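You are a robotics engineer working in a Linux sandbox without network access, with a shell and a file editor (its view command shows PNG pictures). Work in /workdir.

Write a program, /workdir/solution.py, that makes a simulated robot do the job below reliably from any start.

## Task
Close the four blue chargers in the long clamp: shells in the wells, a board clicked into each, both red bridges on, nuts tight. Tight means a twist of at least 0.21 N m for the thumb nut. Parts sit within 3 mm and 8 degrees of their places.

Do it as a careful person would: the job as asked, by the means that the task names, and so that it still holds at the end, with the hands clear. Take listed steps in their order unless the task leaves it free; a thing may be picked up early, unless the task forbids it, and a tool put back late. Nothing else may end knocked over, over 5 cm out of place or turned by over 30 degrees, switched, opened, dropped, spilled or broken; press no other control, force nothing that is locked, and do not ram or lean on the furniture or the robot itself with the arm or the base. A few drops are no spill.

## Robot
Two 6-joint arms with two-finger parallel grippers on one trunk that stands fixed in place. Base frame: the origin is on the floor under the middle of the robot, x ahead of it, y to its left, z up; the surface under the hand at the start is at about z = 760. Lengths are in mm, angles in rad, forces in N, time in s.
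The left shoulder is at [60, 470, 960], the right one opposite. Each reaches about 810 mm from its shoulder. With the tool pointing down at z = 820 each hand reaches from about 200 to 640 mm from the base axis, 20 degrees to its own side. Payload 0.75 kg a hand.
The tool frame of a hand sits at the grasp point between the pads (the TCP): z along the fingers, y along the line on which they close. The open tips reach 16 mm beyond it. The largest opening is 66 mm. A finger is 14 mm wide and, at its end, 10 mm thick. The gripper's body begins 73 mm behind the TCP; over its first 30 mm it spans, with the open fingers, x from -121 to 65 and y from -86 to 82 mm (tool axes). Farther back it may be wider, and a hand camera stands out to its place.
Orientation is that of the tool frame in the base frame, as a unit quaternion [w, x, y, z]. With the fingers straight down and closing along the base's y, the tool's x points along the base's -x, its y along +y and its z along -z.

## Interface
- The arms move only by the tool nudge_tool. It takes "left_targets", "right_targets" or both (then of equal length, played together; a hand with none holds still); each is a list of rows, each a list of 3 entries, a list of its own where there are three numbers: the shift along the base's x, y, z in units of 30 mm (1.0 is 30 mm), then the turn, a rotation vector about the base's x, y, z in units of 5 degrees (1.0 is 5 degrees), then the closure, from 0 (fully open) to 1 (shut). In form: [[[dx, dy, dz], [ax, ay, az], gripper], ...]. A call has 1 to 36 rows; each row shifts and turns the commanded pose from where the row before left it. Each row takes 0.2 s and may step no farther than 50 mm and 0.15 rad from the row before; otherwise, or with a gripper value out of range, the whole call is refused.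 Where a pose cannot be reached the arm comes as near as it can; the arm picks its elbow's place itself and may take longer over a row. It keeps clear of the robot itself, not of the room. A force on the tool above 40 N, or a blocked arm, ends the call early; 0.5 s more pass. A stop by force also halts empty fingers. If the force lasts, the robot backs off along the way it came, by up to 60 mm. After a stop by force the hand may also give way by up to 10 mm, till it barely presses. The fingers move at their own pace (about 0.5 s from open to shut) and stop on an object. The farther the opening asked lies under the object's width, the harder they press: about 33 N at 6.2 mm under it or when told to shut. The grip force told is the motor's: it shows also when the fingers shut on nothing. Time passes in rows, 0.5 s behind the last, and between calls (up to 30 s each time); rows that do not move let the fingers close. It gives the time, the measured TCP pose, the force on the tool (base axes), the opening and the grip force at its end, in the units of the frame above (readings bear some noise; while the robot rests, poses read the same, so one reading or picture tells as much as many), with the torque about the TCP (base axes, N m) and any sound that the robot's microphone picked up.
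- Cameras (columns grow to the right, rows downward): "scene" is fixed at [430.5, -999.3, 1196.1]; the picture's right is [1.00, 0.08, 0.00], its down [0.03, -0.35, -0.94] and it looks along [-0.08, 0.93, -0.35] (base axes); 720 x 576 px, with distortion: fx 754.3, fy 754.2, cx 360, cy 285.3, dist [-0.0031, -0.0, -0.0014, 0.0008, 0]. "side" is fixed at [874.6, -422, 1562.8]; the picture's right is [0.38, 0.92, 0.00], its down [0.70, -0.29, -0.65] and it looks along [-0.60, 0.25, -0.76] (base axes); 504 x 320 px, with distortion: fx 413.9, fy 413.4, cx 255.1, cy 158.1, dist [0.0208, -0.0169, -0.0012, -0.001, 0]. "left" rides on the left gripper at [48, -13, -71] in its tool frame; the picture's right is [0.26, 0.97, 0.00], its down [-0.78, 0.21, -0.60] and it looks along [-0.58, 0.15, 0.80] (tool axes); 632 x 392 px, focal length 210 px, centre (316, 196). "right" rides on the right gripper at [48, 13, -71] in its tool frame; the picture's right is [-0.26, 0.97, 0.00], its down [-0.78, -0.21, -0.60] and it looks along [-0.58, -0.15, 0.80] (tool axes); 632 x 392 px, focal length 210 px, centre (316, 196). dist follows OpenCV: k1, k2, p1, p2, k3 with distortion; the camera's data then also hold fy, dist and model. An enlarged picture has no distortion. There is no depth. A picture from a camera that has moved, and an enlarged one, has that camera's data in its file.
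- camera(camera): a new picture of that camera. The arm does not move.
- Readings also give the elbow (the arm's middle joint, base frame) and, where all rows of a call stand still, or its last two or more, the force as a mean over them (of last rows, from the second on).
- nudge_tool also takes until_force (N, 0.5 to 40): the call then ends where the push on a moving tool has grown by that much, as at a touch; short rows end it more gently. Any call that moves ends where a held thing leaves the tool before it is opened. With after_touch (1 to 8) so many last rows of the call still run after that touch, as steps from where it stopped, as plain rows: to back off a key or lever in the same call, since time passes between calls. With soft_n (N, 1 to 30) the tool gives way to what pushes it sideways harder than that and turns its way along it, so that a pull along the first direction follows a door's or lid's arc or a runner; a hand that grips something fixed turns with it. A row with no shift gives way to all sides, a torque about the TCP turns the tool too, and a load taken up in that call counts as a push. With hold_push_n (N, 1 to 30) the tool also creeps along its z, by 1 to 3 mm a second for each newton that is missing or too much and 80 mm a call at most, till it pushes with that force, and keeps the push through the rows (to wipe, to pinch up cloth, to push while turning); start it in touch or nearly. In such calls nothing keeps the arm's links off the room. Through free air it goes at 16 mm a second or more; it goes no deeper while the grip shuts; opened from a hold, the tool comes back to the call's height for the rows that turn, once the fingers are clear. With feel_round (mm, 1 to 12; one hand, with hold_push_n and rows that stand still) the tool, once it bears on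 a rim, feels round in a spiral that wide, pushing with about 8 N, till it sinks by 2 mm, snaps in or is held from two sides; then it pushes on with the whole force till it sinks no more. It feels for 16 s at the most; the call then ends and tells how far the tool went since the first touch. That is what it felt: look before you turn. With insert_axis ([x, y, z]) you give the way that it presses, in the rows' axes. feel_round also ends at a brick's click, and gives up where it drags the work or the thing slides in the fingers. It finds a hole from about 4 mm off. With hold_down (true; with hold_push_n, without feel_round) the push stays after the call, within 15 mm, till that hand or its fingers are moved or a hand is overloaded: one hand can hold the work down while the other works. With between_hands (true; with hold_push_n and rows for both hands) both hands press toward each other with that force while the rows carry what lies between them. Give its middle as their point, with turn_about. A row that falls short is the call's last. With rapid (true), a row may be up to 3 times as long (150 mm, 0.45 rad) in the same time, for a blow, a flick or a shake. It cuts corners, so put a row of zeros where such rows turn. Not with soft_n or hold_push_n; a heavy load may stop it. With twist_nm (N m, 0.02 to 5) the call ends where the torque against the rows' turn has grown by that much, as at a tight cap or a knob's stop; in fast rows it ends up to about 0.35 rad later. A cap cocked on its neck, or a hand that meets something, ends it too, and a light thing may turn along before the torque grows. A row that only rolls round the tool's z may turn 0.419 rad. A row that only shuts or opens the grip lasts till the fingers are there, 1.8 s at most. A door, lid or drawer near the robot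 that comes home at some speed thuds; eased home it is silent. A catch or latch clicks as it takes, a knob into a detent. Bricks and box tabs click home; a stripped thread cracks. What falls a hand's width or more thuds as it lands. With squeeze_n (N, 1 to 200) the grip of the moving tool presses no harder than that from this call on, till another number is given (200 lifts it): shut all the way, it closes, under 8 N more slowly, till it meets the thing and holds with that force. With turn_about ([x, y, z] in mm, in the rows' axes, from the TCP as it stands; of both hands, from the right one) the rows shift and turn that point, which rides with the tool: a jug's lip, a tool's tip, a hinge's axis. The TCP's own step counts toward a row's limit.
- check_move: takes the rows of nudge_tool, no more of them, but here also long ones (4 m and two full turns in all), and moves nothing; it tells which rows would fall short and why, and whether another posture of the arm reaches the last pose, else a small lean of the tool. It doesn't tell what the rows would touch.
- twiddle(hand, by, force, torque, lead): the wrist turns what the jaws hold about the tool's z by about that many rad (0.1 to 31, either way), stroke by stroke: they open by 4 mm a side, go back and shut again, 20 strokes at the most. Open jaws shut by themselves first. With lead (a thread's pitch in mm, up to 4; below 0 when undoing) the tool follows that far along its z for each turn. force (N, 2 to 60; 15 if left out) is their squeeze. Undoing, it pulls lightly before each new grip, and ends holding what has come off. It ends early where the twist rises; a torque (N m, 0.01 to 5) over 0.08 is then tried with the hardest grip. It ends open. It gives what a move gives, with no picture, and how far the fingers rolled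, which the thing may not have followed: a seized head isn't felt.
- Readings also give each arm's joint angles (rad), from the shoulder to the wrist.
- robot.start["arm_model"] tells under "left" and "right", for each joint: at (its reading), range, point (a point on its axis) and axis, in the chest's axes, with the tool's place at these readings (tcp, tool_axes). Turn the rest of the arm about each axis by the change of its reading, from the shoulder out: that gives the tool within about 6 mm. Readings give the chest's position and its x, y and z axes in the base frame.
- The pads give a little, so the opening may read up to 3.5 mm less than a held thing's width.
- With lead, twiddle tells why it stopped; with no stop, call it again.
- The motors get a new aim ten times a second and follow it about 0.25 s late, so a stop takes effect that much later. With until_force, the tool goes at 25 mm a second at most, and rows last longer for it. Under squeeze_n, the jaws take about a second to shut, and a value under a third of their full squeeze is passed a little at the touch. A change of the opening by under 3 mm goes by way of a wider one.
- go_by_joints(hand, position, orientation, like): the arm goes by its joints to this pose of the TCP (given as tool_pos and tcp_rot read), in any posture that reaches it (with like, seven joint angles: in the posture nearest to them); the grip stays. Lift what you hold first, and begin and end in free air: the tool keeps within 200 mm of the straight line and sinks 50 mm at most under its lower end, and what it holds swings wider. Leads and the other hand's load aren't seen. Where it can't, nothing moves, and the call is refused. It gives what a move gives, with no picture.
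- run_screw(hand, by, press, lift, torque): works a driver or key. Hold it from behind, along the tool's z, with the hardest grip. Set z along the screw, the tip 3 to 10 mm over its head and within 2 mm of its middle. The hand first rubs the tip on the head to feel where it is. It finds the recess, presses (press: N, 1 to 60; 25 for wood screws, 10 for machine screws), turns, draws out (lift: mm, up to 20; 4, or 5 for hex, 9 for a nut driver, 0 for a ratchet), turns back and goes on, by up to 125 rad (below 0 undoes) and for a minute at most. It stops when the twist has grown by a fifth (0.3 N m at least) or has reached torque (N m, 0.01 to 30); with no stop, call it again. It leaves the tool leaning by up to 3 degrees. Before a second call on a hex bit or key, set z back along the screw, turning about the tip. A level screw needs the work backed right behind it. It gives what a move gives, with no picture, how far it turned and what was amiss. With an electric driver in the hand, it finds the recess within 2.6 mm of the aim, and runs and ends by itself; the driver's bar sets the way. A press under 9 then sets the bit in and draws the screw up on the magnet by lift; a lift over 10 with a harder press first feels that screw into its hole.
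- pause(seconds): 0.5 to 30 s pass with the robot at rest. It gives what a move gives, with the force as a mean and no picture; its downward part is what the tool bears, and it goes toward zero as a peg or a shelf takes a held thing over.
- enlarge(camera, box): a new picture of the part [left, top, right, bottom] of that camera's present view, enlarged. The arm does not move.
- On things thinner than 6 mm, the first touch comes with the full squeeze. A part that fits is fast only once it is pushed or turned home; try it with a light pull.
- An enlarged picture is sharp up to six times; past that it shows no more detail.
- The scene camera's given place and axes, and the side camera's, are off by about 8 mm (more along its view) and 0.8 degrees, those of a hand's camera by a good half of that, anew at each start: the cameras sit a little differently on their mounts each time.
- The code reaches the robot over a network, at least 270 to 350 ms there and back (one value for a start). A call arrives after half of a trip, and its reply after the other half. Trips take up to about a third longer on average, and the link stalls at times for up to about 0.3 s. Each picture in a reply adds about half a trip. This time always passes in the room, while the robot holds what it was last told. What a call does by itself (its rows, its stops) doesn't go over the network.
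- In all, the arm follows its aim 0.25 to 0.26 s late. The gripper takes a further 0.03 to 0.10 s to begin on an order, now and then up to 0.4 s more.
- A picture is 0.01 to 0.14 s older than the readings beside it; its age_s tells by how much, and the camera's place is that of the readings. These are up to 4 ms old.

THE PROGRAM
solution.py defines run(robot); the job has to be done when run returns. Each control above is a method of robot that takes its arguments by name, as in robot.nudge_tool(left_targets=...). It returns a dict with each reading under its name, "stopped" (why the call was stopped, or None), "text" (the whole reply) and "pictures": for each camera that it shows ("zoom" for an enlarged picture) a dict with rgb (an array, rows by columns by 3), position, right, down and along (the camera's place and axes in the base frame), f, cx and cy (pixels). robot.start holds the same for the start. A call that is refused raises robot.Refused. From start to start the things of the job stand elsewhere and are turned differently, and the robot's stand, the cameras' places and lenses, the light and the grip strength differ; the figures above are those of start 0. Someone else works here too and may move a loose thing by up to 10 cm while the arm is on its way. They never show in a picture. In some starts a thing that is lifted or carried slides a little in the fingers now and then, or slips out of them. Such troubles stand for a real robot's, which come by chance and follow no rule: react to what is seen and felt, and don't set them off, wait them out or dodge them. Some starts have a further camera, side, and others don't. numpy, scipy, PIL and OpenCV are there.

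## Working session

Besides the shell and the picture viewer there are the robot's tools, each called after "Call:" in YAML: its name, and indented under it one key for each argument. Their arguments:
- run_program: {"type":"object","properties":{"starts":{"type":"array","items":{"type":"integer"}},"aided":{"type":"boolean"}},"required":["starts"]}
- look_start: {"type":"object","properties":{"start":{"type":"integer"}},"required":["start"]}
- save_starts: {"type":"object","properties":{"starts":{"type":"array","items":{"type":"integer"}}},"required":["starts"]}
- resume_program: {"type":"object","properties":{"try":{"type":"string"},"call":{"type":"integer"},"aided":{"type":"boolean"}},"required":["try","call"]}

Start 0 reads:
t: 0.0
left_tool_pos: [349.9, 55.7, 1007.1]
left_tcp_rot: [-0.003, 0.001, 1.0, 0.005]
left_contact_force: [-0.2, -1.4, 0.1]
left_ft_torque: [0.05, 0.0, 0.0]
left_width: 66.1
left_finger_force: 0.0
left_joint angles: [0.96, 0.559, 0.0, 0.934, 0.0, 1.663, 0.958]
left_elbow: [181.4, 300.1, 1181.9]
right_tool_pos: [317.3, -272.9, 1138.8]
right_tcp_rot: [-0.003, -0.001, 1.0, -0.004]
right_contact_force: [0.1, 0.8, 0.1]
right_ft_torque: [0.04, -0.01, 0.0]
right_width: 66.0
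right_finger_force: 0.1
right_joint angles: [0.654, -0.079, 0.0, 1.398, 0.0, 1.833, 0.651]
right_elbow: [88.2, -446.7, 1264.9]
chest position: [0.0, 0.0, 959.8]
chest axes: [[1.0, -0.0002, 0.0], [0.0002, 1.0, 0.0], [0.0, 0.0, 1.0]]
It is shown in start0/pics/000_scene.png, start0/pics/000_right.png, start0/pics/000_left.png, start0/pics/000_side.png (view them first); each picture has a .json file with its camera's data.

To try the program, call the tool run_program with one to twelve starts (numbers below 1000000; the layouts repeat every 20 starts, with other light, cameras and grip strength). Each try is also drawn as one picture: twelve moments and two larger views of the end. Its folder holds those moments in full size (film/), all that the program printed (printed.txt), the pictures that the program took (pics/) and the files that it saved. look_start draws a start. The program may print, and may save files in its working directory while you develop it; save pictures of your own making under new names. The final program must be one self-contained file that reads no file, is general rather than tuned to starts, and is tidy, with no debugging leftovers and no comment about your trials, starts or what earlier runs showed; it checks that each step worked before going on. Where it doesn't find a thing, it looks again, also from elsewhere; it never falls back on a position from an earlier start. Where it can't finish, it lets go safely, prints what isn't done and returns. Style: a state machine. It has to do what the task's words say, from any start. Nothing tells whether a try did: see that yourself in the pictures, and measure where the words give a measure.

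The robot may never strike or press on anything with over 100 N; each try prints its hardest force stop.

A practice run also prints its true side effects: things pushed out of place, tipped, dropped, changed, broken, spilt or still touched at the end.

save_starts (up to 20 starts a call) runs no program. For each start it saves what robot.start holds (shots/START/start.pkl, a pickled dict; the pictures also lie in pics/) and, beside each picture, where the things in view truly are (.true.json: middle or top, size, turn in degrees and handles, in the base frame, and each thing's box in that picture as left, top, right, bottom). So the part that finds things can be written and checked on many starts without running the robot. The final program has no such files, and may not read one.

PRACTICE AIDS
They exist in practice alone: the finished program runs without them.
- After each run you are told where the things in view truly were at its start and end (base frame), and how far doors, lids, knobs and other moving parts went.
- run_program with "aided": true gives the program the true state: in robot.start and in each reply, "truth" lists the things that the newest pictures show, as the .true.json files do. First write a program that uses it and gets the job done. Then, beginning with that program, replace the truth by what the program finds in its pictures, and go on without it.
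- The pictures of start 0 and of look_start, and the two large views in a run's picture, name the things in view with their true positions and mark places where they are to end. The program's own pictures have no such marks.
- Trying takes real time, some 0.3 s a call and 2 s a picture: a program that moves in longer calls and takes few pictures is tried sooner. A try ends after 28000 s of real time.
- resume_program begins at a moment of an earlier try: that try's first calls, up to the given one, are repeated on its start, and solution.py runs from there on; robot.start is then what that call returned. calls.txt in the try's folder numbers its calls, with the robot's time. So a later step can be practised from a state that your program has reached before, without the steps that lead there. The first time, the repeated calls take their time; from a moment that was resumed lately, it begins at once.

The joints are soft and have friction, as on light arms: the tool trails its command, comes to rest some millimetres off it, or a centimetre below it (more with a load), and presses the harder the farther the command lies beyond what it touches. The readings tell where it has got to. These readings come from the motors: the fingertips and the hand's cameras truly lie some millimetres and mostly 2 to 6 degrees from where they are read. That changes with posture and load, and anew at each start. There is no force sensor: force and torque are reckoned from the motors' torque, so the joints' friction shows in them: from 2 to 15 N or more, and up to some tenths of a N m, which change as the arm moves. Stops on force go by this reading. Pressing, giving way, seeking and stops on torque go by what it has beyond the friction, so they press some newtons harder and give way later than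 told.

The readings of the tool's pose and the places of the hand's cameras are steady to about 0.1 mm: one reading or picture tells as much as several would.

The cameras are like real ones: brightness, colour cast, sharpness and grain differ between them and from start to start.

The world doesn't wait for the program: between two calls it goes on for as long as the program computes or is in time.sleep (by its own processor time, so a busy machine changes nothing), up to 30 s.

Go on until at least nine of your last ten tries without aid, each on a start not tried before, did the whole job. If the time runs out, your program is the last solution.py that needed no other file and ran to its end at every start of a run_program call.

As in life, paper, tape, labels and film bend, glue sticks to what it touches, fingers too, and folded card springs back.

```bash
cd /workdir; ls -laR . | head -50; for f in start0/pics/*.json; do echo $f; cat $f; echo; done; nproc; free -g; python3 -V
```

```text
.:
total 16
drwxr-xr-x  4 agent agent 4096 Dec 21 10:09 .
drwxr-xr-x 22 root  root  4096 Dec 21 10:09 ..
drwxr-xr-x  2 agent agent 4096 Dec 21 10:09 pics
drwxr-xr-x  3 agent agent 4096 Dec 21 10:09 start0

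./pics:
total 8
drwxr-xr-x 2 agent agent 4096 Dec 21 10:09 .
drwxr-xr-x 4 agent agent 4096 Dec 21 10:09 ..

./start0:
total 12
drwxr-xr-x 3 agent agent 4096 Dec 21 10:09 .
drwxr-xr-x 4 agent agent 4096 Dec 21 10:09 ..
drwxr-xr-x 2 agent agent 4096 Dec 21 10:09 pics

./start0/pics:
total 1416
drwxr-xr-x 2 agent agent   4096 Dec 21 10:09 .
drwxr-xr-x 3 agent agent   4096 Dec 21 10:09 ..
-rw-r--r-- 1 agent agent    194 Jan  1  1970 000_left.json
-rw-r--r-- 1 agent agent 344721 Jan  1  1970 000_left.png
-rw-r--r-- 1 agent agent    199 Jan  1  1970 000_right.json
-rw-r--r-- 1 agent agent 327245 Jan  1  1970 000_right.png
-rw-r--r-- 1 agent agent    273 Jan  1  1970 000_scene.json
-rw-r--r-- 1 agent agent 500328 Jan  1  1970 000_scene.png
-rw-r--r-- 1 agent agent    274 Jan  1  1970 000_side.json
-rw-r--r-- 1 agent agent 244854 Jan  1  1970 000_side.png
start0/pics/000_left.json
{"position": [302.7, 41.9, 1079.1], "right": [-0.2542, 0.9671, 0.011], "down": [0.7799, 0.1983, 0.5936], "along": [0.5719, 0.1595, -0.8046], "f": 209.6, "cx": 316.0, "cy": 196.0, "age_s": 0.017}
start0/pics/000_right.json
{"position": [270.0, -259.6, 1209.3], "right": [0.2544, 0.9671, -0.0085], "down": [0.7796, -0.1998, 0.5936], "along": [0.5723, -0.1577, -0.8047], "f": 209.6, "cx": 316.0, "cy": 196.0, "age_s": 0.048}
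start0/pics/000_scene.json
{"position": [430.5, -999.3, 1196.1], "right": [0.9968, 0.0803, 0.0], "down": [0.0284, -0.3528, -0.9353], "along": [-0.0751, 0.9323, -0.3539], "f": 754.3, "cx": 360.0, "cy": 285.3, "fy": 754.2, "dist": [-0.0031, -0.0, -0.0014, 0.0008, 0], "model": "radial", "age_s": 0.119}
start0/pics/000_side.json
{"position": [874.6, -422.0, 1562.8], "right": [0.3822, 0.9241, 0.0], "down": [0.702, -0.2904, -0.6503], "along": [-0.6009, 0.2486, -0.7597], "f": 413.9, "cx": 255.1, "cy": 158.1, "fy": 413.4, "dist": [0.0208, -0.0169, -0.0012, -0.001, 0], "model": "radial", "age_s": 0.082}
2
               total        used        free      shared  buff/cache   available
Mem:               3           0           3           0           0           3
Swap:              0           0           0
Python 3.13.15
```

View /workdir/start0/pics/000_scene.png

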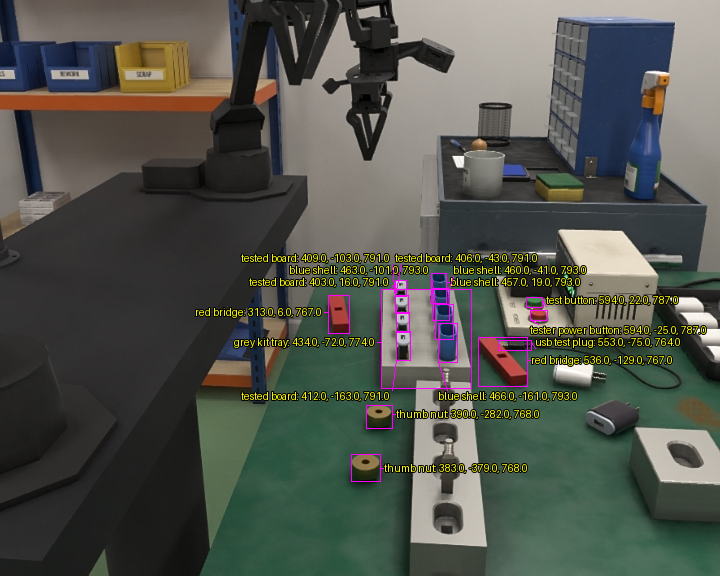

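View /workdir/start0/pics/000_right.png

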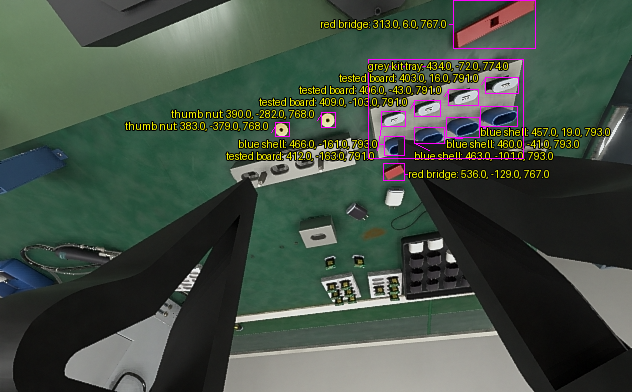

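View /workdir/start0/pics/000_left.png

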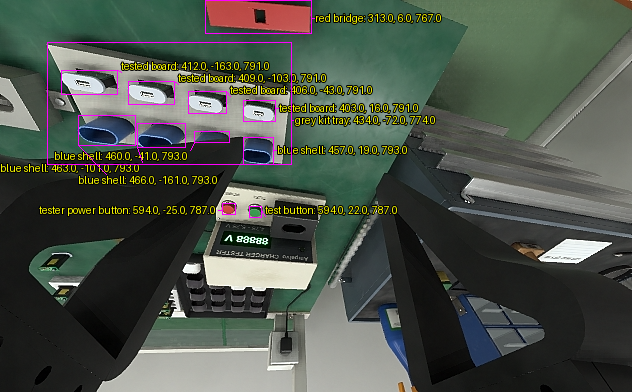

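View /workdir/start0/pics/000_side.png

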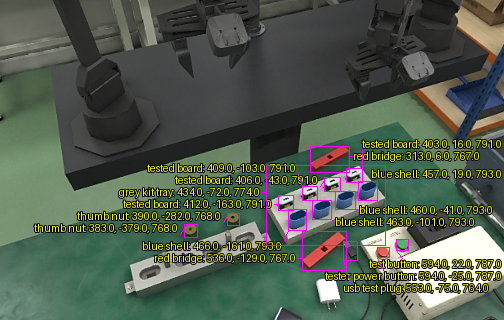

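Call:
save_starts:
  starts: [0,1,2,3,4,5,6,7,8,9,10,11,12,13,14,15,16,17,18,19]

```text
shots/0: start.pkl, pics/000_scene.true.json, pics/000_right.true.json, pics/000_left.true.json, pics/000_side.true.json
shots/1: start.pkl, pics/000_scene.true.json, pics/000_right.true.json, pics/000_left.true.json, pics/000_side.true.json
shots/2: start.pkl, pics/000_scene.true.json, pics/000_right.true.json, pics/000_left.true.json, pics/000_side.true.json
shots/3: start.pkl, pics/000_scene.true.json, pics/000_right.true.json, pics/000_left.true.json, pics/000_side.true.json
shots/4: start.pkl, pics/000_scene.true.json, pics/000_right.true.json, pics/000_left.true.json, pics/000_side.true.json
shots/5: start.pkl, pics/000_scene.true.json, pics/000_right.true.json, pics/000_left.true.json, pics/000_side.true.json
shots/6: start.pkl, pics/000_scene.true.json, pics/000_right.true.json, pics/000_left.true.json, pics/000_side.true.json
shots/7: start.pkl, pics/000_scene.true.json, pics/000_right.true.json, pics/000_left.true.json, pics/000_side.true.json
shots/8: start.pkl, pics/000_scene.true.json, pics/000_right.true.json, pics/000_left.true.json, pics/000_side.true.json
shots/9: start.pkl, pics/000_scene.true.json, pics/000_right.true.json, pics/000_left.true.json, pics/000_side.true.json
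shots/10: start.pkl, pics/000_scene.true.json, pics/000_right.true.json, pics/000_left.true.json, pics/000_side.true.json
shots/11: start.pkl, pics/000_scene.true.json, pics/000_right.true.json, pics/000_left.true.json, pics/000_side.true.json
shots/12: start.pkl, pics/000_scene.true.json, pics/000_right.true.json, pics/000_left.true.json, pics/000_side.true.json
shots/13: start.pkl, pics/000_scene.true.json, pics/000_right.true.json, pics/000_left.true.json, pics/000_side.true.json
shots/14: start.pkl, pics/000_scene.true.json, pics/000_right.true.json, pics/000_left.true.json, pics/000_side.true.json
shots/15: start.pkl, pics/000_scene.true.json, pics/000_right.true.json, pics/000_left.true.json, pics/000_side.true.json
shots/16: start.pkl, pics/000_scene.true.json, pics/000_right.true.json, pics/000_left.true.json, pics/000_side.true.json
shots/17: start.pkl, pics/000_scene.true.json, pics/000_right.true.json, pics/000_left.true.json, pics/000_side.true.json
shots/18: start.pkl, pics/000_scene.true.json, pics/000_right.true.json, pics/000_left.true.json, pics/000_side.true.json
shots/19: start.pkl, pics/000_scene.true.json, pics/000_right.true.json, pics/000_left.true.json, pics/000_side.true.json
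```

```bash
cd /workdir; ls shots/0 shots/0/pics; for f in shots/0/pics/*.true.json; do echo $f; cat $f; echo; done; python3 -c "
import pickle
d=pickle.load(open('shots/0/start.pkl','rb'))
for k,v in d.items():
    if k=='pictures':
        for c,p in v.items(): print(c,{a:(b if a!='rgb' else b.shape) for a,b in p.items()})
    else: print(k,':',v)
"; pip list 2>/dev/null
```

```text
shots/0:
pics
start.pkl

shots/0/pics:
000_left.json
000_left.png
000_left.true.json
000_right.json
000_right.png
000_right.true.json
000_scene.json
000_scene.png
000_scene.true.json
000_side.json
000_side.png
000_side.true.json
shots/0/pics/000_left.true.json
{"time_s": 0.0, "things": [{"name": "blue shell", "centre": [457.0, 19.0, 793.0], "size": [37.0, 20.0, 57.0], "yaw": -87.0, "tilt": 0, "foot_top_z": [765.0, 822.0], "box": [243, 137, 273, 164]}, {"name": "blue shell", "centre": [460.0, -41.0, 793.0], "size": [37.0, 20.0, 57.0], "yaw": -87.0, "tilt": 0, "foot_top_z": [765.0, 822.0], "box": [194, 131, 229, 142]}, {"name": "blue shell", "centre": [463.0, -101.0, 793.0], "size": [37.0, 20.0, 57.0], "yaw": -87.0, "tilt": 0, "foot_top_z": [765.0, 822.0], "box": [137, 123, 185, 147]}, {"name": "blue shell", "centre": [466.0, -161.0, 793.0], "size": [37.0, 20.0, 57.0], "yaw": -87.0, "tilt": 0, "foot_top_z": [765.0, 822.0], "box": [78, 115, 135, 145]}, {"name": "red bridge", "centre": [536.0, -129.0, 767.0], "size": [108.0, 22.0, 15.0], "yaw": -73.0, "tilt": 0, "foot_top_z": [760.0, 775.0]}, {"name": "red bridge", "centre": [313.0, 6.0, 767.0], "size": [108.0, 22.0, 15.0], "yaw": 101.0, "tilt": 0, "foot_top_z": [760.0, 775.0], "box": [205, 0, 311, 33]}, {"name": "tested board", "centre": [403.0, 16.0, 791.0], "size": [38.0, 16.0, 40.0], "yaw": -87.0, "tilt": 0, "foot_top_z": [771.0, 811.0],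 "box": [243, 100, 275, 121]}, {"name": "tested board", "centre": [406.0, -43.0, 791.0], "size": [38.0, 16.0, 40.0], "yaw": -87.0, "tilt": 0, "foot_top_z": [771.0, 811.0], "box": [188, 91, 226, 113]}, {"name": "tested board", "centre": [409.0, -103.0, 791.0], "size": [38.0, 16.0, 40.0], "yaw": -87.0, "tilt": 0, "foot_top_z": [771.0, 811.0], "box": [128, 81, 174, 104]}, {"name": "tested board", "centre": [412.0, -163.0, 791.0], "size": [38.0, 16.0, 40.0], "yaw": -87.0, "tilt": 0, "foot_top_z": [771.0, 811.0], "box": [61, 70, 117, 94]}, {"name": "thumb nut", "centre": [383.0, -379.0, 768.0], "size": [28.0, 28.0, 16.0], "yaw": -62.0, "tilt": 0, "foot_top_z": [760.0, 776.0]}, {"name": "thumb nut", "centre": [390.0, -282.0, 768.0], "size": [28.0, 28.0, 16.0], "yaw": 133.0, "tilt": 0, "foot_top_z": [760.0, 776.0]}, {"name": "grey kit tray", "centre": [434.0, -72.0, 774.0], "size": [250.0, 105.0, 29.0], "yaw": -87.0, "tilt": 0, "foot_top_z": [760.0, 789.0], "box": [47, 42, 291, 164]}, {"name": "test button", "centre": [594.0, 22.0, 787.0], "moves": "slides", "axis": [0.0, 0.0, -1.0], "now": -0.0, "shut_open": [0.0, 3.0], "box": [249, 206, 261, 217]}, {"name": "tester power button", "centre": [594.0, -25.0, 787.0], "moves": "slides", "axis": [0.0, 0.0, -1.0], "now": -0.0, "shut_open": [0.0, 3.0], "box": [222, 203, 235, 214]}, {"name": "usb test plug", "centre": [553.0, -75.0, 764.0], "size": [16.0, 8.0, 36.0], "yaw": -90.0, "tilt": 90, "foot_top_z": [760.0, 768.0]}]}
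shots/0/pics/000_right.true.json
{"time_s": 0.0, "things": [{"name": "blue shell", "centre": [457.0, 19.0, 793.0], "size": [37.0, 20.0, 57.0], "yaw": -87.0, "tilt": 0, "foot_top_z": [765.0, 822.0], "box": [480, 106, 517, 126]}, {"name": "blue shell", "centre": [460.0, -41.0, 793.0], "size": [37.0, 20.0, 57.0], "yaw": -87.0, "tilt": 0, "foot_top_z": [765.0, 822.0], "box": [446, 117, 479, 137]}, {"name": "blue shell", "centre": [463.0, -101.0, 793.0], "size": [37.0, 20.0, 57.0], "yaw": -87.0, "tilt": 0, "foot_top_z": [765.0, 822.0], "box": [414, 127, 444, 143]}, {"name": "blue shell", "centre": [466.0, -161.0, 793.0], "size": [37.0, 20.0, 57.0], "yaw": -87.0, "tilt": 0, "foot_top_z": [765.0, 822.0], "box": [384, 136, 404, 155]}, {"name": "red bridge", "centre": [536.0, -129.0, 767.0], "size": [108.0, 22.0, 15.0], "yaw": -73.0, "tilt": 0, "foot_top_z": [760.0, 775.0], "box": [383, 163, 404, 180]}, {"name": "red bridge", "centre": [313.0, 6.0, 767.0], "size": [108.0, 22.0, 15.0], "yaw": 101.0, "tilt": 0, "foot_top_z": [760.0, 775.0], "box": [453, 0, 535, 48]}, {"name": "tested board", "centre": [403.0, 16.0, 791.0], "size": [38.0, 16.0, 40.0], "yaw": -87.0, "tilt": 0, "foot_top_z": [771.0, 811.0], "box": [485, 77, 518, 93]}, {"name": "tested board", "centre": [406.0, -43.0, 791.0], "size": [38.0, 16.0, 40.0], "yaw": -87.0, "tilt": 0, "foot_top_z": [771.0, 811.0], "box": [448, 89, 478, 105]}, {"name": "tested board", "centre": [409.0, -103.0, 791.0], "size": [38.0, 16.0, 40.0], "yaw": -87.0, "tilt": 0, "foot_top_z": [771.0, 811.0], "box": [414, 100, 440, 116]}, {"name": "tested board", "centre": [412.0, -163.0, 791.0], "size": [38.0, 16.0, 40.0], "yaw": -87.0, "tilt": 0, "foot_top_z": [771.0, 811.0], "box": [381, 111, 405, 126]}, {"name": "thumb nut", "centre": [383.0, -379.0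, 768.0], "size": [28.0, 28.0, 16.0], "yaw": -62.0, "tilt": 0, "foot_top_z": [760.0, 776.0], "box": [275, 122, 289, 136]}, {"name": "thumb nut", "centre": [390.0, -282.0, 768.0], "size": [28.0, 28.0, 16.0], "yaw": 133.0, "tilt": 0, "foot_top_z": [760.0, 776.0], "box": [321, 112, 335, 127]}, {"name": "grey kit tray", "centre": [434.0, -72.0, 774.0], "size": [250.0, 105.0, 29.0], "yaw": -87.0, "tilt": 0, "foot_top_z": [760.0, 789.0], "box": [368, 59, 523, 158]}, {"name": "test button", "centre": [594.0, 22.0, 787.0], "moves": "slides", "axis": [0.0, 0.0, -1.0], "now": -0.0, "shut_open": [0.0, 3.0]}, {"name": "tester power button", "centre": [594.0, -25.0, 787.0], "moves": "slides", "axis": [0.0, 0.0, -1.0], "now": -0.0, "shut_open": [0.0, 3.0]}, {"name": "usb test plug", "centre": [553.0, -75.0, 764.0], "size": [16.0, 8.0, 36.0], "yaw": -90.0, "tilt": 90, "foot_top_z": [760.0, 768.0]}]}
shots/0/pics/000_scene.true.json
{"time_s": 0.0, "things": [{"name": "blue shell", "centre": [457.0, 19.0, 793.0], "size": [37.0, 20.0, 57.0], "yaw": -87.0, "tilt": 0, "foot_top_z": [765.0, 822.0], "box": [431, 273, 446, 303]}, {"name": "blue shell", "centre": [460.0, -41.0, 793.0], "size": [37.0, 20.0, 57.0], "yaw": -87.0, "tilt": 0, "foot_top_z": [765.0, 822.0], "box": [432, 288, 449, 320]}, {"name": "blue shell", "centre": [463.0, -101.0, 793.0], "size": [37.0, 20.0, 57.0], "yaw": -87.0, "tilt": 0, "foot_top_z": [765.0, 822.0], "box": [435, 304, 453, 339]}, {"name": "blue shell", "centre": [466.0, -161.0, 793.0], "size": [37.0, 20.0, 57.0], "yaw": -87.0, "tilt": 0, "foot_top_z": [765.0, 822.0], "box": [438, 323, 457, 362]}, {"name": "red bridge", "centre": [536.0, -129.0, 767.0], "size": [108.0, 22.0, 15.0], "yaw": -73.0, "tilt": 0, "foot_top_z": [760.0, 775.0], "box": [478, 337, 527, 386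]}, {"name": "red bridge", "centre": [313.0, 6.0, 767.0], "size": [108.0, 22.0, 15.0], "yaw": 101.0, "tilt": 0, "foot_top_z": [760.0, 775.0], "box": [328, 295, 349, 333]}, {"name": "tested board", "centre": [403.0, 16.0, 791.0], "size": [38.0, 16.0, 40.0], "yaw": -87.0, "tilt": 0, "foot_top_z": [771.0, 811.0], "box": [395, 280, 406, 296]}, {"name": "tested board", "centre": [406.0, -43.0, 791.0], "size": [38.0, 16.0, 40.0], "yaw": -87.0, "tilt": 0, "foot_top_z": [771.0, 811.0], "box": [395, 295, 408, 313]}, {"name": "tested board", "centre": [409.0, -103.0, 791.0], "size": [38.0, 16.0, 40.0], "yaw": -87.0, "tilt": 0, "foot_top_z": [771.0, 811.0], "box": [396, 312, 409, 332]}, {"name": "tested board", "centre": [412.0, -163.0, 791.0], "size": [38.0, 16.0, 40.0], "yaw": -87.0, "tilt": 0, "foot_top_z": [771.0, 811.0], "box": [396, 331, 410, 360]}, {"name": "thumb nut", "centre": [383.0, -379.0, 768.0], "size": [28.0, 28.0, 16.0], "yaw": -62.0, "tilt": 0, "foot_top_z": [760.0, 776.0], "box": [351, 454, 380, 481]}, {"name": "thumb nut", "centre": [390.0, -282.0, 768.0], "size": [28.0, 28.0, 16.0], "yaw": 133.0, "tilt": 0, "foot_top_z": [760.0, 776.0], "box": [366, 405, 392, 428]}, {"name": "grey kit tray", "centre": [434.0, -72.0, 774.0], "size": [250.0, 105.0, 29.0], "yaw": -87.0, "tilt": 0, "foot_top_z": [760.0, 789.0], "box": [381, 289, 471, 388]}, {"name": "test button", "centre": [594.0, 22.0, 787.0], "moves": "slides", "axis": [0.0, 0.0, -1.0], "now": -0.0, "shut_open": [0.0, 3.0], "box": [526, 297, 542, 307]}, {"name": "tester power button", "centre": [594.0, -25.0, 787.0], "moves": "slides", "axis": [0.0, 0.0, -1.0], "now": -0.0, "shut_open": [0.0, 3.0], "box": [530, 310, 547, 320]}, {"name": "usb test plug", "centre": [553.0, -75.0, 764.0], "size": [16.0, 8.0, 36.0],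 "yaw": -90.0, "tilt": 90, "foot_top_z": [760.0, 768.0], "box": [498, 340, 531, 350]}]}
shots/0/pics/000_side.true.json
{"time_s": 0.0, "things": [{"name": "blue shell", "centre": [457.0, 19.0, 793.0], "size": [37.0, 20.0, 57.0], "yaw": -87.0, "tilt": 0, "foot_top_z": [765.0, 822.0], "box": [358, 181, 377, 200]}, {"name": "blue shell", "centre": [460.0, -41.0, 793.0], "size": [37.0, 20.0, 57.0], "yaw": -87.0, "tilt": 0, "foot_top_z": [765.0, 822.0], "box": [335, 191, 355, 209]}, {"name": "blue shell", "centre": [463.0, -101.0, 793.0], "size": [37.0, 20.0, 57.0], "yaw": -87.0, "tilt": 0, "foot_top_z": [765.0, 822.0], "box": [312, 200, 331, 219]}, {"name": "blue shell", "centre": [466.0, -161.0, 793.0], "size": [37.0, 20.0, 57.0], "yaw": -87.0, "tilt": 0, "foot_top_z": [765.0, 822.0], "box": [288, 209, 306, 230]}, {"name": "red bridge", "centre": [536.0, -129.0, 767.0], "size": [108.0, 22.0, 15.0], "yaw": -73.0, "tilt": 0, "foot_top_z": [760.0, 775.0], "box": [302, 231, 346, 270]}, {"name": "red bridge", "centre": [313.0, 6.0, 767.0], "size": [108.0, 22.0, 15.0], "yaw": 101.0, "tilt": 0, "foot_top_z": [760.0, 775.0], "box": [310, 146, 349, 172]}, {"name": "tested board", "centre": [403.0, 16.0, 791.0], "size": [38.0, 16.0, 40.0], "yaw": -87.0, "tilt": 0, "foot_top_z": [771.0, 811.0], "box": [346, 168, 362, 182]}, {"name": "tested board", "centre": [406.0, -43.0, 791.0], "size": [38.0, 16.0, 40.0], "yaw": -87.0, "tilt": 0, "foot_top_z": [771.0, 811.0], "box": [324, 177, 340, 191]}, {"name": "tested board", "centre": [409.0, -103.0, 791.0], "size": [38.0, 16.0, 40.0], "yaw": -87.0, "tilt": 0, "foot_top_z": [771.0, 811.0], "box": [302, 186, 317, 200]}, {"name": "tested board", "centre": [412.0, -163.0, 791.0], "size": [38.0, 16.0, 40.0], "yaw": -87.0, "tilt": 0, "foot_top_z":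 [771.0, 811.0], "box": [278, 195, 293, 210]}, {"name": "thumb nut", "centre": [383.0, -379.0, 768.0], "size": [28.0, 28.0, 16.0], "yaw": -62.0, "tilt": 0, "foot_top_z": [760.0, 776.0], "box": [184, 224, 197, 237]}, {"name": "thumb nut", "centre": [390.0, -282.0, 768.0], "size": [28.0, 28.0, 16.0], "yaw": 133.0, "tilt": 0, "foot_top_z": [760.0, 776.0], "box": [227, 213, 239, 225]}, {"name": "grey kit tray", "centre": [434.0, -72.0, 774.0], "size": [250.0, 105.0, 29.0], "yaw": -87.0, "tilt": 0, "foot_top_z": [760.0, 789.0], "box": [266, 165, 385, 245]}, {"name": "test button", "centre": [594.0, 22.0, 787.0], "moves": "slides", "axis": [0.0, 0.0, -1.0], "now": -0.0, "shut_open": [0.0, 3.0], "box": [396, 239, 408, 250]}, {"name": "tester power button", "centre": [594.0, -25.0, 787.0], "moves": "slides", "axis": [0.0, 0.0, -1.0], "now": -0.0, "shut_open": [0.0, 3.0], "box": [377, 247, 389, 257]}, {"name": "usb test plug", "centre": [553.0, -75.0, 764.0], "size": [16.0, 8.0, 36.0], "yaw": -90.0, "tilt": 90, "foot_top_z": [760.0, 768.0], "box": [343, 241, 357, 260]}]}
stopped : None
text : t: 0.0
left_tool_pos: [349.9, 55.7, 1007.1]
left_tcp_rot: [-0.003, 0.001, 1.0, 0.005]
left_contact_force: [-0.2, -1.4, 0.1]
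left_ft_torque: [0.05, 0.0, 0.0]
left_width: 66.1
left_finger_force: 0.0
left_joint angles: [0.96, 0.559, 0.0, 0.934, 0.0, 1.663, 0.958]
left_elbow: [181.4, 300.1, 1181.9]
right_tool_pos: [317.3, -272.9, 1138.8]
right_tcp_rot: [-0.003, -0.001, 1.0, -0.004]
right_contact_force: [0.1, 0.8, 0.1]
right_ft_torque: [0.04, -0.01, 0.0]
right_width: 66.0
right_finger_force: 0.1
right_joint angles: [0.654, -0.079, 0.0, 1.398, 0.0, 1.833, 0.651]
right_elbow: [88.2, -446.7, 1264.9]
chest position: [0.0, 0.0, 959.8]
chest axes: [[1.0, -0.0002, 0.0], [0.0002, 1.0, 0.0], [0.0, 0.0, 1.0]]
t : 0.0
left_tool_pos : [349.9, 55.7, 1007.1]
left_tcp_rot : [-0.003, 0.001, 1.0, 0.005]
left_contact_force : [-0.2, -1.4, 0.1]
left_ft_torque : [0.05, 0.0, 0.0]
left_width : 66.1
left_finger_force : 0.0
left_joint angles : [0.96, 0.559, 0.0, 0.934, 0.0, 1.663, 0.958]
left_elbow : [181.4, 300.1, 1181.9]
right_tool_pos : [317.3, -272.9, 1138.8]
right_tcp_rot : [-0.003, -0.001, 1.0, -0.004]
right_contact_force : [0.1, 0.8, 0.1]
right_ft_torque : [0.04, -0.01, 0.0]
right_width : 66.0
right_finger_force : 0.1
right_joint angles : [0.654, -0.079, 0.0, 1.398, 0.0, 1.833, 0.651]
right_elbow : [88.2, -446.7, 1264.9]
chest position : [0.0, 0.0, 959.8]
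chest axes : [[1.0, -0.0002, 0.0], [0.0002, 1.0, 0.0], [0.0, 0.0, 1.0]]
scene {'position': array([ 430.5, -999.3, 1196.1]), 'right': array([0.9968, 0.0803, 0.    ]), 'down': array([ 0.0284, -0.3528, -0.9353]), 'along': array([-0.0751,  0.9323, -0.3539]), 'f': 754.3, 'cx': 360.0, 'cy': 285.3, 'fy': 754.2, 'dist': array([-0.0031, -0.    , -0.0014,  0.0008,  0.    ]), 'model': 'radial', 'age_s': 0.119, 'rgb': (576, 720, 3)}
right {'position': array([ 270. , -259.6, 1209.3]), 'right': array([ 0.2544,  0.9671, -0.0085]), 'down': array([ 0.7796, -0.1998,  0.5936]), 'along': array([ 0.5723, -0.1577, -0.8047]), 'f': 209.6, 'cx': 316.0, 'cy': 196.0, 'age_s': 0.048, 'rgb': (392, 632, 3)}
left {'position': array([ 302.7,   41.9, 1079.1]), 'right': array([-0.2542,  0.9671,  0.011 ]), 'down': array([0.7799, 0.1983, 0.5936]), 'along': array([ 0.5719,  0.1595, -0.8046]), 'f': 209.6, 'cx': 316.0, 'cy': 196.0, 'age_s': 0.017, 'rgb': (392, 632, 3)}
side {'position': array([ 874.6, -422. , 1562.8]), 'right': array([0.3822, 0.9241, 0.    ]), 'down': array([ 0.702 , -0.2904, -0.6503]), 'along': array([-0.6009,  0.2486, -0.7597]), 'f': 413.9, 'cx': 255.1, 'cy': 158.1, 'fy': 413.4, 'dist': array([ 0.0208, -0.0169, -0.0012, -0.001 ,  0.    ]), 'model': 'radial', 'age_s': 0.082, 'rgb': (320, 504, 3)}
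arm_model : {'left': {'at': [0.96028, 0.55798, 0.0, 0.93288, 0.00035, 1.664, 0.95784], 'range': [[-3.05433, 3.05433], [-1.81514, 1.22173], [0.0, 0.0], [0.03491, 3.10669], [-3.05433, 3.05433], [-1.8326, 2.19911], [-3.05433, 3.05433]], 'point': [[60.0, 470.0, -48.0], [60.0, 470.0, 0.0], [60.0, 470.0, 0.0], [180.0, 298.4, 223.0], [294.3, 135.1, 238.9], [351.4, 53.4, 246.9], [350.6, 54.5, 142.2]], 'axis': [[0.0, 0.0, -1.0], [0.8194, 0.5732, 0.0], [0.0, 0.0, 0.0], [0.8194, 0.5732, 0.0], [-0.5714, 0.8168, -0.0798], [0.8194, 0.5732, -0.0004], [0.008, -0.0107, 0.9999]], 'slides': [False, False, False, False, False, False, False], 'tcp': [349.9, 55.5, 47.2], 'tool_axes': [[-1.0, 0.0017, 0.0072], [0.0018, 0.9999, 0.0107], [-0.0072, 0.0107, -0.9999]]}, 'right': {'at': [0.65432, -0.07906, 0.0, 1.39801, -0.0007, 1.83225, 0.65153], 'range': [[-3.05433, 3.05433], [-1.81514, 1.22173], [0.0, 0.0], [0.03491, 3.10669], [-3.05433, 3.05433], [-1.8326, 2.19911], [-3.05433, 3.05433]], 'point': [[60.0, -470.0, -48.1], [60.0, -470.0, 0.0], [60.0, -470.0, 0.0], [88.3, -448.3, 303.8], [242.0, -330.4, 353.6], [318.8, -271.4, 378.5], [318.1, -272.1, 273.8]], 'axis': [[0.0, 0.0, 1.0], [-0.6087, 0.7934, 0.0], [0.0, 0.0, 0.0], [-0.6087, 0.7934, 0.0], [0.7684, 0.5895, 0.2492], [-0.6085, 0.7935, -0.0007], [-0.0072, -0.0064, -1.0]], 'slides': [False, False, False, False, False, False, False], 'tcp': [317.5, -272.7, 178.8], 'tool_axes': [[-1.0, -0.0018, 0.0064], [-0.0018, 1.0, -0.0064], [-0.0064, -0.0064, -1.0]]}}
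```

```bash
cd /workdir; mkdir -p tmp; cat > tmp/m.py <<'E'
import pickle, json, numpy as np, cv2, glob
for cam in ['scene','right','left','side']:
    ims=[]
    for s in range(20):
        d=pickle.load(open(f'shots/{s}/start.pkl','rb'))
        if cam in d['pictures']:
            im=d['pictures'][cam]['rgb'][:,:,::-1].copy()
            cv2.putText(im,str(s),(5,25),0,1,(0,255,255),2)
            ims.append(im)
    print(cam,len(ims),set(i.shape for i in ims))
    n=6 if cam in('scene',) else 9
    for k in range(0,len(ims),n):
        g=ims[k:k+n]
        g+= [np.zeros_like(g[0])]*(n-len(g))
        cv2.imwrite(f'tmp/m_{cam}_{k//n}.png',np.vstack([np.hstack(g[i:i+3]) for i in range(0,n,3)]))
for s in range(20):
    d=pickle.load(open(f'shots/{s}/start.pkl','rb'))
    th={}
    for f in glob.glob(f'shots/{s}/pics/*.true.json'):
        for t in json.load(open(f))['things']:
            th[(t['name'],tuple(t['centre']))]=t
    print('---',s,d['left_tool_pos'],d['right_tool_pos'],d['pictures']['scene']['position'],d['chest position'], d['arm_model']['right']['point'][1], list(d['pictures']))
    by={}
    for (n,c),t in sorted(th.items()):
        by.setdefault(n,[]).append((*[int(x) for x in c],t.get('yaw')))
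    for n,v in by.items():
        if 'button' in n: continue
        print('   ',n,v)
E
python3 tmp/m.py; python3 -c "import numpy,scipy,cv2,PIL;print(numpy.__version__,scipy.__version__,cv2.__version__,PIL.__version__)"; python3 -c "import torch" ; python3 -c "import matplotlib"; which gcc g++ cc
```

```text
scene 20 {(576, 720, 3)}
right 20 {(392, 632, 3)}
left 20 {(392, 632, 3)}
side 20 {(320, 504, 3)}
--- 0 [349.9, 55.7, 1007.1] [317.3, -272.9, 1138.8] [ 430.5 -999.3 1196.1] [0.0, 0.0, 959.8] [60.0, -470.0, 0.0] ['scene', 'right', 'left', 'side']
    blue shell [(457, 19, 793, -87.0), (460, -41, 793, -87.0), (463, -101, 793, -87.0), (466, -161, 793, -87.0)]
    grey kit tray [(434, -72, 774, -87.0)]
    red bridge [(313, 6, 767, 101.0), (536, -129, 767, -73.0)]
    tested board [(403, 16, 791, -87.0), (406, -43, 791, -87.0), (409, -103, 791, -87.0), (412, -163, 791, -87.0)]
    thumb nut [(383, -379, 768, -62.0), (390, -282, 768, 133.0)]
    usb test plug [(553, -75, 764, -90.0)]
--- 1 [313.3, 165.7, 1071.3] [348.2, -64.0, 1007.3] [ 218.5  759.1 1116.7] [-0.0, -0.1, 959.9] [60.0, -470.0, 0.0] ['scene', 'right', 'left', 'side']
    blue shell [(357, 22, 793, -98.0), (366, 81, 793, -98.0), (375, 141, 793, -98.0), (383, 200, 793, -98.0)]
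    charger [(578, -17, 770, -105.0)]
    fitted charger board [(567, -14, 770, -105.0)]
    grey kit tray [(344, 115, 774, -98.0)]
    red bridge [(243, 211, 767, 94.0), (325, -285, 767, -99.0)]
    tested board [(304, 30, 791, -98.0), (313, 89, 791, -98.0), (321, 149, 791, -98.0), (330, 208, 791, -98.0)]
    thumb nut [(235, -54, 768, -98.0), (260, -115, 768, 85.0)]
    usb test plug [(503, 75, 764, -90.0)]
--- 2 [298.1, 191.9, 1097.7] [340.6, -95.8, 1007.2] [ 587.5  647.3 1147.4] [-0.1, -0.0, 959.9] [60.0, -470.0, 0.0] ['scene', 'right', 'left', 'side']
    blue shell [(468, 13, 793, -96.0), (474, 73, 793, -96.0), (480, 133, 793, -96.0), (487, 192, 793, -96.0)]
    charger [(628, -17, 770, -105.0)]
    fitted charger board [(617, -14, 770, -105.0)]
    grey kit tray [(450, 106, 774, -96.0)]
    red bridge [(324, 134, 767, -115.0), (337, -71, 767, 100.0)]
    tested board [(414, 19, 791, -96.0), (420, 79, 791, -96.0), (427, 138, 791, -96.0), (433, 198, 791, -96.0)]
    thumb nut [(377, -201, 768, -53.0), (511, -71, 768, 13.0)]
    usb test plug [(553, 75, 764, -90.0)]
--- 3 [290.1, 15.0, 1049.8] [409.8, -327.7, 1050.4] [ 557.6  568.2 1234.1] [-0.1, -0.1, 960.0] [60.0, -470.0, 0.0] ['scene', 'right', 'left', 'side']
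    blue shell [(365, -168, 793, -103.0), (378, -110, 793, -103.0), (391, -51, 793, -103.0), (404, 7, 793, -103.0)]
    charger [(600, -258, 770, -50.0)]
    closing jig [(630, -380, 781, -90.0)]
    fitted charger board [(591, -266, 770, -50.0)]
    grey kit tray [(358, -74, 774, -103.0)]
    red bridge [(351, -371, 767, 82.0), (353, 136, 767, -32.0)]
    tested board [(312, -156, 791, -102.0), (326, -98, 791, -102.0), (339, -39, 791, -102.0), (352, 19, 791, -102.0)]
    thumb nut [(467, -233, 768, 178.0), (480, -133, 768, 25.0)]
--- 4 [278.2, 82.6, 1071.4] [301.4, -186.6, 1098.8] [ 509.8  638.5 1100.5] [0.1, -0.0, 959.9] [60.0, -470.0, 0.0] ['scene', 'right', 'left', 'side']
    blue shell [(472, -50, 793, -90.0), (472, 10, 793, -90.0), (472, 70, 793, -90.0), (472, 130, 793, -90.0)]
    grey kit tray [(445, 40, 774, -90.0)]
    red bridge [(317, 66, 767, -81.0), (349, -181, 767, -98.0)]
    tested board [(418, -50, 791, -90.0), (418, 10, 791, -90.0), (418, 70, 791, -90.0), (418, 130, 791, -90.0)]
    thumb nut [(375, -412, 768, 173.0), (563, -124, 768, -166.0)]
    usb test plug [(553, 25, 764, -90.0)]
--- 5 [352.2, 226.6, 1069.6] [343.2, -86.0, 1006.9] [ 183.5  694.3 1195.4] [0.0, -0.2, 960.0] [60.0, -470.0, 0.0] ['scene', 'right', 'left', 'side']
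    blue shell [(434, 226, 793, -87.0), (436, 166, 793, -87.0), (439, 106, 793, -87.0), (442, 46, 793, -87.0)]
    charger [(578, -17, 770, -105.0)]
    fitted charger board [(567, -14, 770, -105.0)]
    grey kit tray [(411, 134, 774, -87.0)]
    red bridge [(284, -188, 767, -166.0), (287, 108, 767, -130.0)]
    tested board [(380, 223, 791, -87.0), (383, 163, 791, -87.0), (385, 103, 791, -87.0), (388, 43, 791, -87.0)]
    thumb nut [(256, -260, 768, -99.0), (316, -101, 768, -7.0)]
    usb test plug [(503, 75, 764, -90.0)]
--- 6 [346.3, 75.6, 1040.9] [333.5, -252.3, 1084.8] [ 522.1 -918.  1240.6] [0.1, -0.3, 960.1] [60.0, -470.0, 0.0] ['scene', 'right', 'left', 'side']
    blue shell [(517, -109, 793, -95.0), (522, -49, 793, -95.0), (527, 11, 793, -95.0), (532, 70, 793, -95.0)]
    grey kit tray [(497, -17, 774, -95.0)]
    red bridge [(372, -27, 767, -87.0), (391, 133, 767, 86.0)]
    tested board [(463, -105, 791, -95.0), (468, -45, 791, -95.0), (473, 15, 791, -95.0), (478, 75, 791, -95.0)]
    thumb nut [(371, -297, 768, -163.0), (432, -288, 768, -21.0)]
    usb test plug [(603, -25, 764, -90.0)]
--- 7 [412.7, 311.7, 1055.9] [340.7, -97.6, 1007.4] [ 338.1  771.3 1129.6] [-0.0, -0.0, 960.1] [60.0, -470.0, 0.0] ['scene', 'right', 'left', 'side']
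    blue shell [(472, 50, 793, -90.0), (472, 110, 793, -90.0), (472, 170, 793, -90.0), (472, 230, 793, -90.0)]
    charger tester [(645, 250, 810, -90.0)]
    grey kit tray [(445, 140, 774, -90.0)]
    red bridge [(351, -132, 767, -83.0), (355, 53, 767, -97.0)]
    tested board [(418, 50, 791, -90.0), (418, 110, 791, -90.0), (418, 170, 791, -90.0), (418, 230, 791, -90.0)]
    thumb nut [(390, -235, 768, -94.0), (534, -51, 768, 81.0)]
--- 8 [339.0, 100.9, 1008.1] [301.9, -185.0, 1125.0] [ 186.8 -887.3 1201.5] [-0.0, -0.1, 959.9] [60.0, -470.0, 0.0] ['scene', 'right', 'left', 'side']
    blue shell [(328, -105, 793, -102.0), (340, -46, 793, -102.0), (352, 13, 793, -102.0), (364, 72, 793, -102.0)]
    grey kit tray [(320, -11, 774, -102.0)]
    red bridge [(365, 189, 767, -24.0), (501, -126, 767, 83.0)]
    tested board [(275, -94, 791, -102.0), (287, -35, 791, -102.0), (300, 24, 791, -102.0), (312, 82, 791, -101.0)]
    thumb nut [(293, -226, 768, 105.0), (322, -390, 768, 15.0)]
    usb test plug [(503, 25, 764, -90.0)]
--- 9 [389.8, 290.3, 1056.9] [341.2, -92.9, 1007.8] [1010.8 -454.4 1160. ] [0.0, -0.1, 960.0] [60.0, -470.0, 0.0] ['scene', 'right', 'left', 'side']
    blue shell [(477, 125, 793, -90.0), (477, 185, 793, -90.0), (477, 245, 793, -90.0), (478, 65, 793, -90.0)]
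    grey kit tray [(450, 155, 774, -90.0)]
    red bridge [(337, 266, 767, -124.0), (445, 350, 767, -29.0)]
    tested board [(423, 185, 791, -89.0), (423, 245, 791, -89.0), (424, 65, 791, -89.0), (424, 125, 791, -89.0)]
    thumb nut [(297, -64, 768, -81.0), (377, -208, 768, -40.0)]
    usb test plug [(553, 125, 764, -90.0)]
--- 10 [269.4, 108.0, 1063.1] [328.5, -131.6, 1007.7] [ 303.4  669.1 1097.5] [-0.0, 0.0, 960.1] [60.0, -470.0, 0.0] ['scene', 'right', 'left', 'side']
    blue shell [(402, -38, 793, -94.0), (406, 22, 793, -94.0), (410, 82, 793, -94.0), (415, 142, 793, -94.0)]
    charger [(578, -67, 770, -105.0)]
    fitted charger board [(567, -64, 770, -105.0)]
    grey kit tray [(381, 54, 774, -94.0)]
    red bridge [(273, 130, 767, -74.0), (296, -165, 767, 130.0)]
    tested board [(348, -34, 791, -94.0), (352, 26, 791, -94.0), (357, 86, 791, -94.0), (361, 145, 791, -94.0)]
    thumb nut [(288, -384, 768, 153.0), (504, -207, 768, -32.0)]
    usb test plug [(503, 25, 764, -90.0)]
--- 11 [321.4, 149.5, 1040.0] [301.9, -184.7, 1115.6] [  79.6 -868.3 1170.2] [-0.0, -0.0, 960.0] [60.0, -470.0, 0.0] ['scene', 'right', 'left', 'side']
    blue shell [(422, -50, 793, -90.0), (422, 10, 793, -90.0), (422, 70, 793, -90.0), (422, 130, 793, -90.0)]
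    grey kit tray [(395, 40, 774, -90.0)]
    red bridge [(286, -135, 767, 69.0), (289, 123, 767, -107.0)]
    tested board [(368, -50, 791, -90.0), (368, 10, 791, -90.0), (368, 70, 791, -90.0), (368, 130, 791, -90.0)]
    thumb nut [(295, -336, 768, -141.0), (480, -164, 768, -150.0)]
    usb test plug [(503, 25, 764, -90.0)]
--- 12 [279.8, 78.5, 1084.6] [354.1, -223.0, 1060.3] [ 269.8 -935.2 1224.8] [0.2, -0.1, 960.1] [60.0, -470.0, 0.0] ['scene', 'right', 'left', 'side']
    blue shell [(472, -100, 793, -90.0), (472, -40, 793, -90.0), (472, 20, 793, -90.0), (472, 80, 793, -90.0)]
    charger [(628, -117, 770, -105.0)]
    fitted charger board [(617, -114, 770, -105.0), (641, -216, 770, -50.0)]
    grey kit tray [(445, -10, 774, -90.0)]
    red bridge [(331, -9, 767, 129.0), (340, -194, 767, 157.0)]
    tested board [(418, -100, 791, -90.0), (418, -40, 791, -90.0), (418, 20, 791, -90.0), (418, 80, 791, -90.0)]
    thumb nut [(302, -388, 768, 41.0), (364, -403, 768, -41.0)]
--- 13 [275.7, 90.4, 1088.0] [451.3, -315.3, 1029.1] [ 182.3 -870.9 1247.1] [-0.1, -0.0, 960.0] [60.0, -470.0, 0.0] ['scene', 'right', 'left', 'side']
    blue shell [(401, -84, 793, -90.0), (401, -24, 793, -90.0), (401, 36, 793, -90.0), (401, 96, 793, -90.0)]
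    charger [(600, -158, 770, -50.0)]
    closing jig [(630, -280, 781, -90.0)]
    fitted charger board [(591, -166, 770, -50.0)]
    grey kit tray [(374, 6, 774, -90.0)]
    red bridge [(270, 142, 767, 62.0), (271, -31, 767, 67.0)]
    tested board [(347, -84, 791, -90.0), (347, -24, 791, -90.0), (347, 36, 791, -90.0), (347, 96, 791, -90.0)]
    thumb nut [(332, -245, 768, -43.0), (471, -99, 768, -150.0)]
--- 14 [330.2, 128.7, 1007.8] [262.7, -122.3, 1071.9] [ 765.9 -706.9 1264.9] [0.2, -0.0, 959.9] [60.0, -470.0, 0.0] ['scene', 'right', 'left', 'side']
    blue shell [(440, 134, 793, -90.0), (441, -46, 793, -90.0), (441, 14, 793, -90.0), (441, 74, 793, -90.0)]
    grey kit tray [(414, 43, 774, -90.0)]
    red bridge [(297, -271, 767, 179.0), (349, 261, 767, 179.0)]
    tested board [(386, 133, 791, -89.0), (387, -47, 791, -89.0), (387, 13, 791, -89.0), (387, 73, 791, -89.0)]
    thumb nut [(311, -329, 768, -151.0), (405, -115, 771, -126.0)]
    usb test plug [(503, 25, 764, -90.0)]
--- 15 [337.1, 109.5, 1047.6] [294.7, -196.8, 1101.0] [  655.7 -1131.6  1391.2] [0.1, -0.2, 960.0] [60.0, -470.0, 0.0] ['scene', 'right', 'left', 'side']
    blue shell [(419, 114, 793, -84.0), (425, 54, 793, -84.0), (432, -5, 793, -84.0), (439, -65, 793, -84.0)]
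    grey kit tray [(402, 22, 774, -84.0)]
    red bridge [(264, 83, 767, -107.0), (368, 209, 767, -7.0)]
    tested board [(365, 108, 791, -84.0), (372, 48, 791, -84.0), (378, -11, 791, -84.0), (385, -71, 791, -84.0)]
    thumb nut [(286, -63, 768, -89.0), (305, -396, 768, -85.0)]
    usb test plug [(503, 25, 764, -90.0)]
--- 16 [334.2, 116.4, 1030.3] [346.6, -234.9, 1093.1] [ 803.5  432.8 1142. ] [0.1, -0.0, 959.9] [60.0, -470.0, 0.0] ['scene', 'right', 'left', 'side']
    blue shell [(430, -78, 793, -92.0), (432, -18, 793, -92.0), (434, 42, 793, -92.0), (436, 102, 793, -92.0)]
    grey kit tray [(406, 13, 774, -92.0)]
    red bridge [(283, -53, 767, -136.0), (322, -158, 767, -165.0)]
    tested board [(376, -76, 791, -92.0), (378, -16, 791, -92.0), (380, 44, 791, -92.0), (382, 104, 791, -92.0)]
    thumb nut [(270, -230, 768, -104.0), (460, -271, 768, 122.0)]
    usb test plug [(503, -25, 764, -90.0)]
--- 17 [321.8, 148.6, 1037.5] [281.3, -71.4, 1079.0] [ 950.7 -461.7 1205.3] [0.1, 0.1, 960.0] [60.0, -470.0, 0.0] ['scene', 'right', 'left', 'side']
    blue shell [(414, 16, 793, -90.0), (414, 76, 793, -90.0), (415, 136, 793, -90.0), (415, 196, 793, -90.0)]
    grey kit tray [(387, 106, 774, -90.0)]
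    red bridge [(276, 12, 767, -69.0), (292, -168, 767, -164.0)]
    tested board [(360, 16, 791, -90.0), (360, 76, 791, -90.0), (361, 136, 791, -90.0), (361, 196, 791, -90.0)]
    thumb nut [(308, -262, 768, 119.0), (474, -91, 768, 4.0)]
    usb test plug [(503, 75, 764, -90.0)]
--- 18 [334.8, 115.5, 1007.6] [323.1, -144.8, 1008.4] [ 890.5 -587.9 1206.4] [-0.1, 0.0, 960.0] [60.0, -470.0, 0.0] ['scene', 'right', 'left', 'side']
    blue shell [(417, 151, 793, -87.0), (420, 91, 793, -87.0), (423, 31, 793, -87.0), (426, -29, 793, -87.0)]
    grey kit tray [(394, 59, 774, -87.0)]
    red bridge [(258, -128, 767, -111.0), (271, 100, 767, 116.0)]
    tested board [(363, 148, 791, -87.0), (366, 88, 791, -87.0), (369, 28, 791, -87.0), (372, -32, 791, -87.0)]
    thumb nut [(260, -329, 768, -71.0), (320, -158, 768, 16.0)]
    usb test plug [(503, 25, 764, -90.0)]
--- 19 [364.1, 206.1, 1008.7] [273.3, -97.2, 1067.1] [ 361.6  835.7 1166.4] [-0.1, -0.1, 960.0] [60.0, -470.0, 0.0] ['scene', 'right', 'left', 'side']
    blue shell [(430, 214, 793, -89.0), (431, 154, 793, -89.0), (432, 94, 793, -89.0), (433, 34, 793, -89.0)]
    grey kit tray [(405, 123, 774, -89.0)]
    red bridge [(293, 6, 767, -119.0), (374, 341, 767, -157.0)]
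    tested board [(376, 213, 791, -89.0), (377, 153, 791, -89.0), (378, 93, 791, -89.0), (379, 33, 791, -89.0)]
    thumb nut [(327, -219, 768, -19.0), (356, -354, 768, -51.0)]
    usb test plug [(503, 125, 764, -90.0)]
2.3.5 1.16.1 4.12.0 12.3.0Traceback (most recent call last):
  File "<string>", line 1, in <module>
    import torch
ModuleNotFoundError: No module named 'torch'
Traceback (most recent call last):
  File "<string>", line 1, in <module>
    import matplotlib
ModuleNotFoundError: No module named 'matplotlib'
which: no gcc in (/usr/local/sbin:/usr/local/bin:/usr/sbin:/usr/bin:/sbin:/bin)
which: no g++ in (/usr/local/sbin:/usr/local/bin:/usr/sbin:/usr/bin:/sbin:/bin)
which: no cc in (/usr/local/sbin:/usr/local/bin:/usr/sbin:/usr/bin:/sbin:/bin)
```

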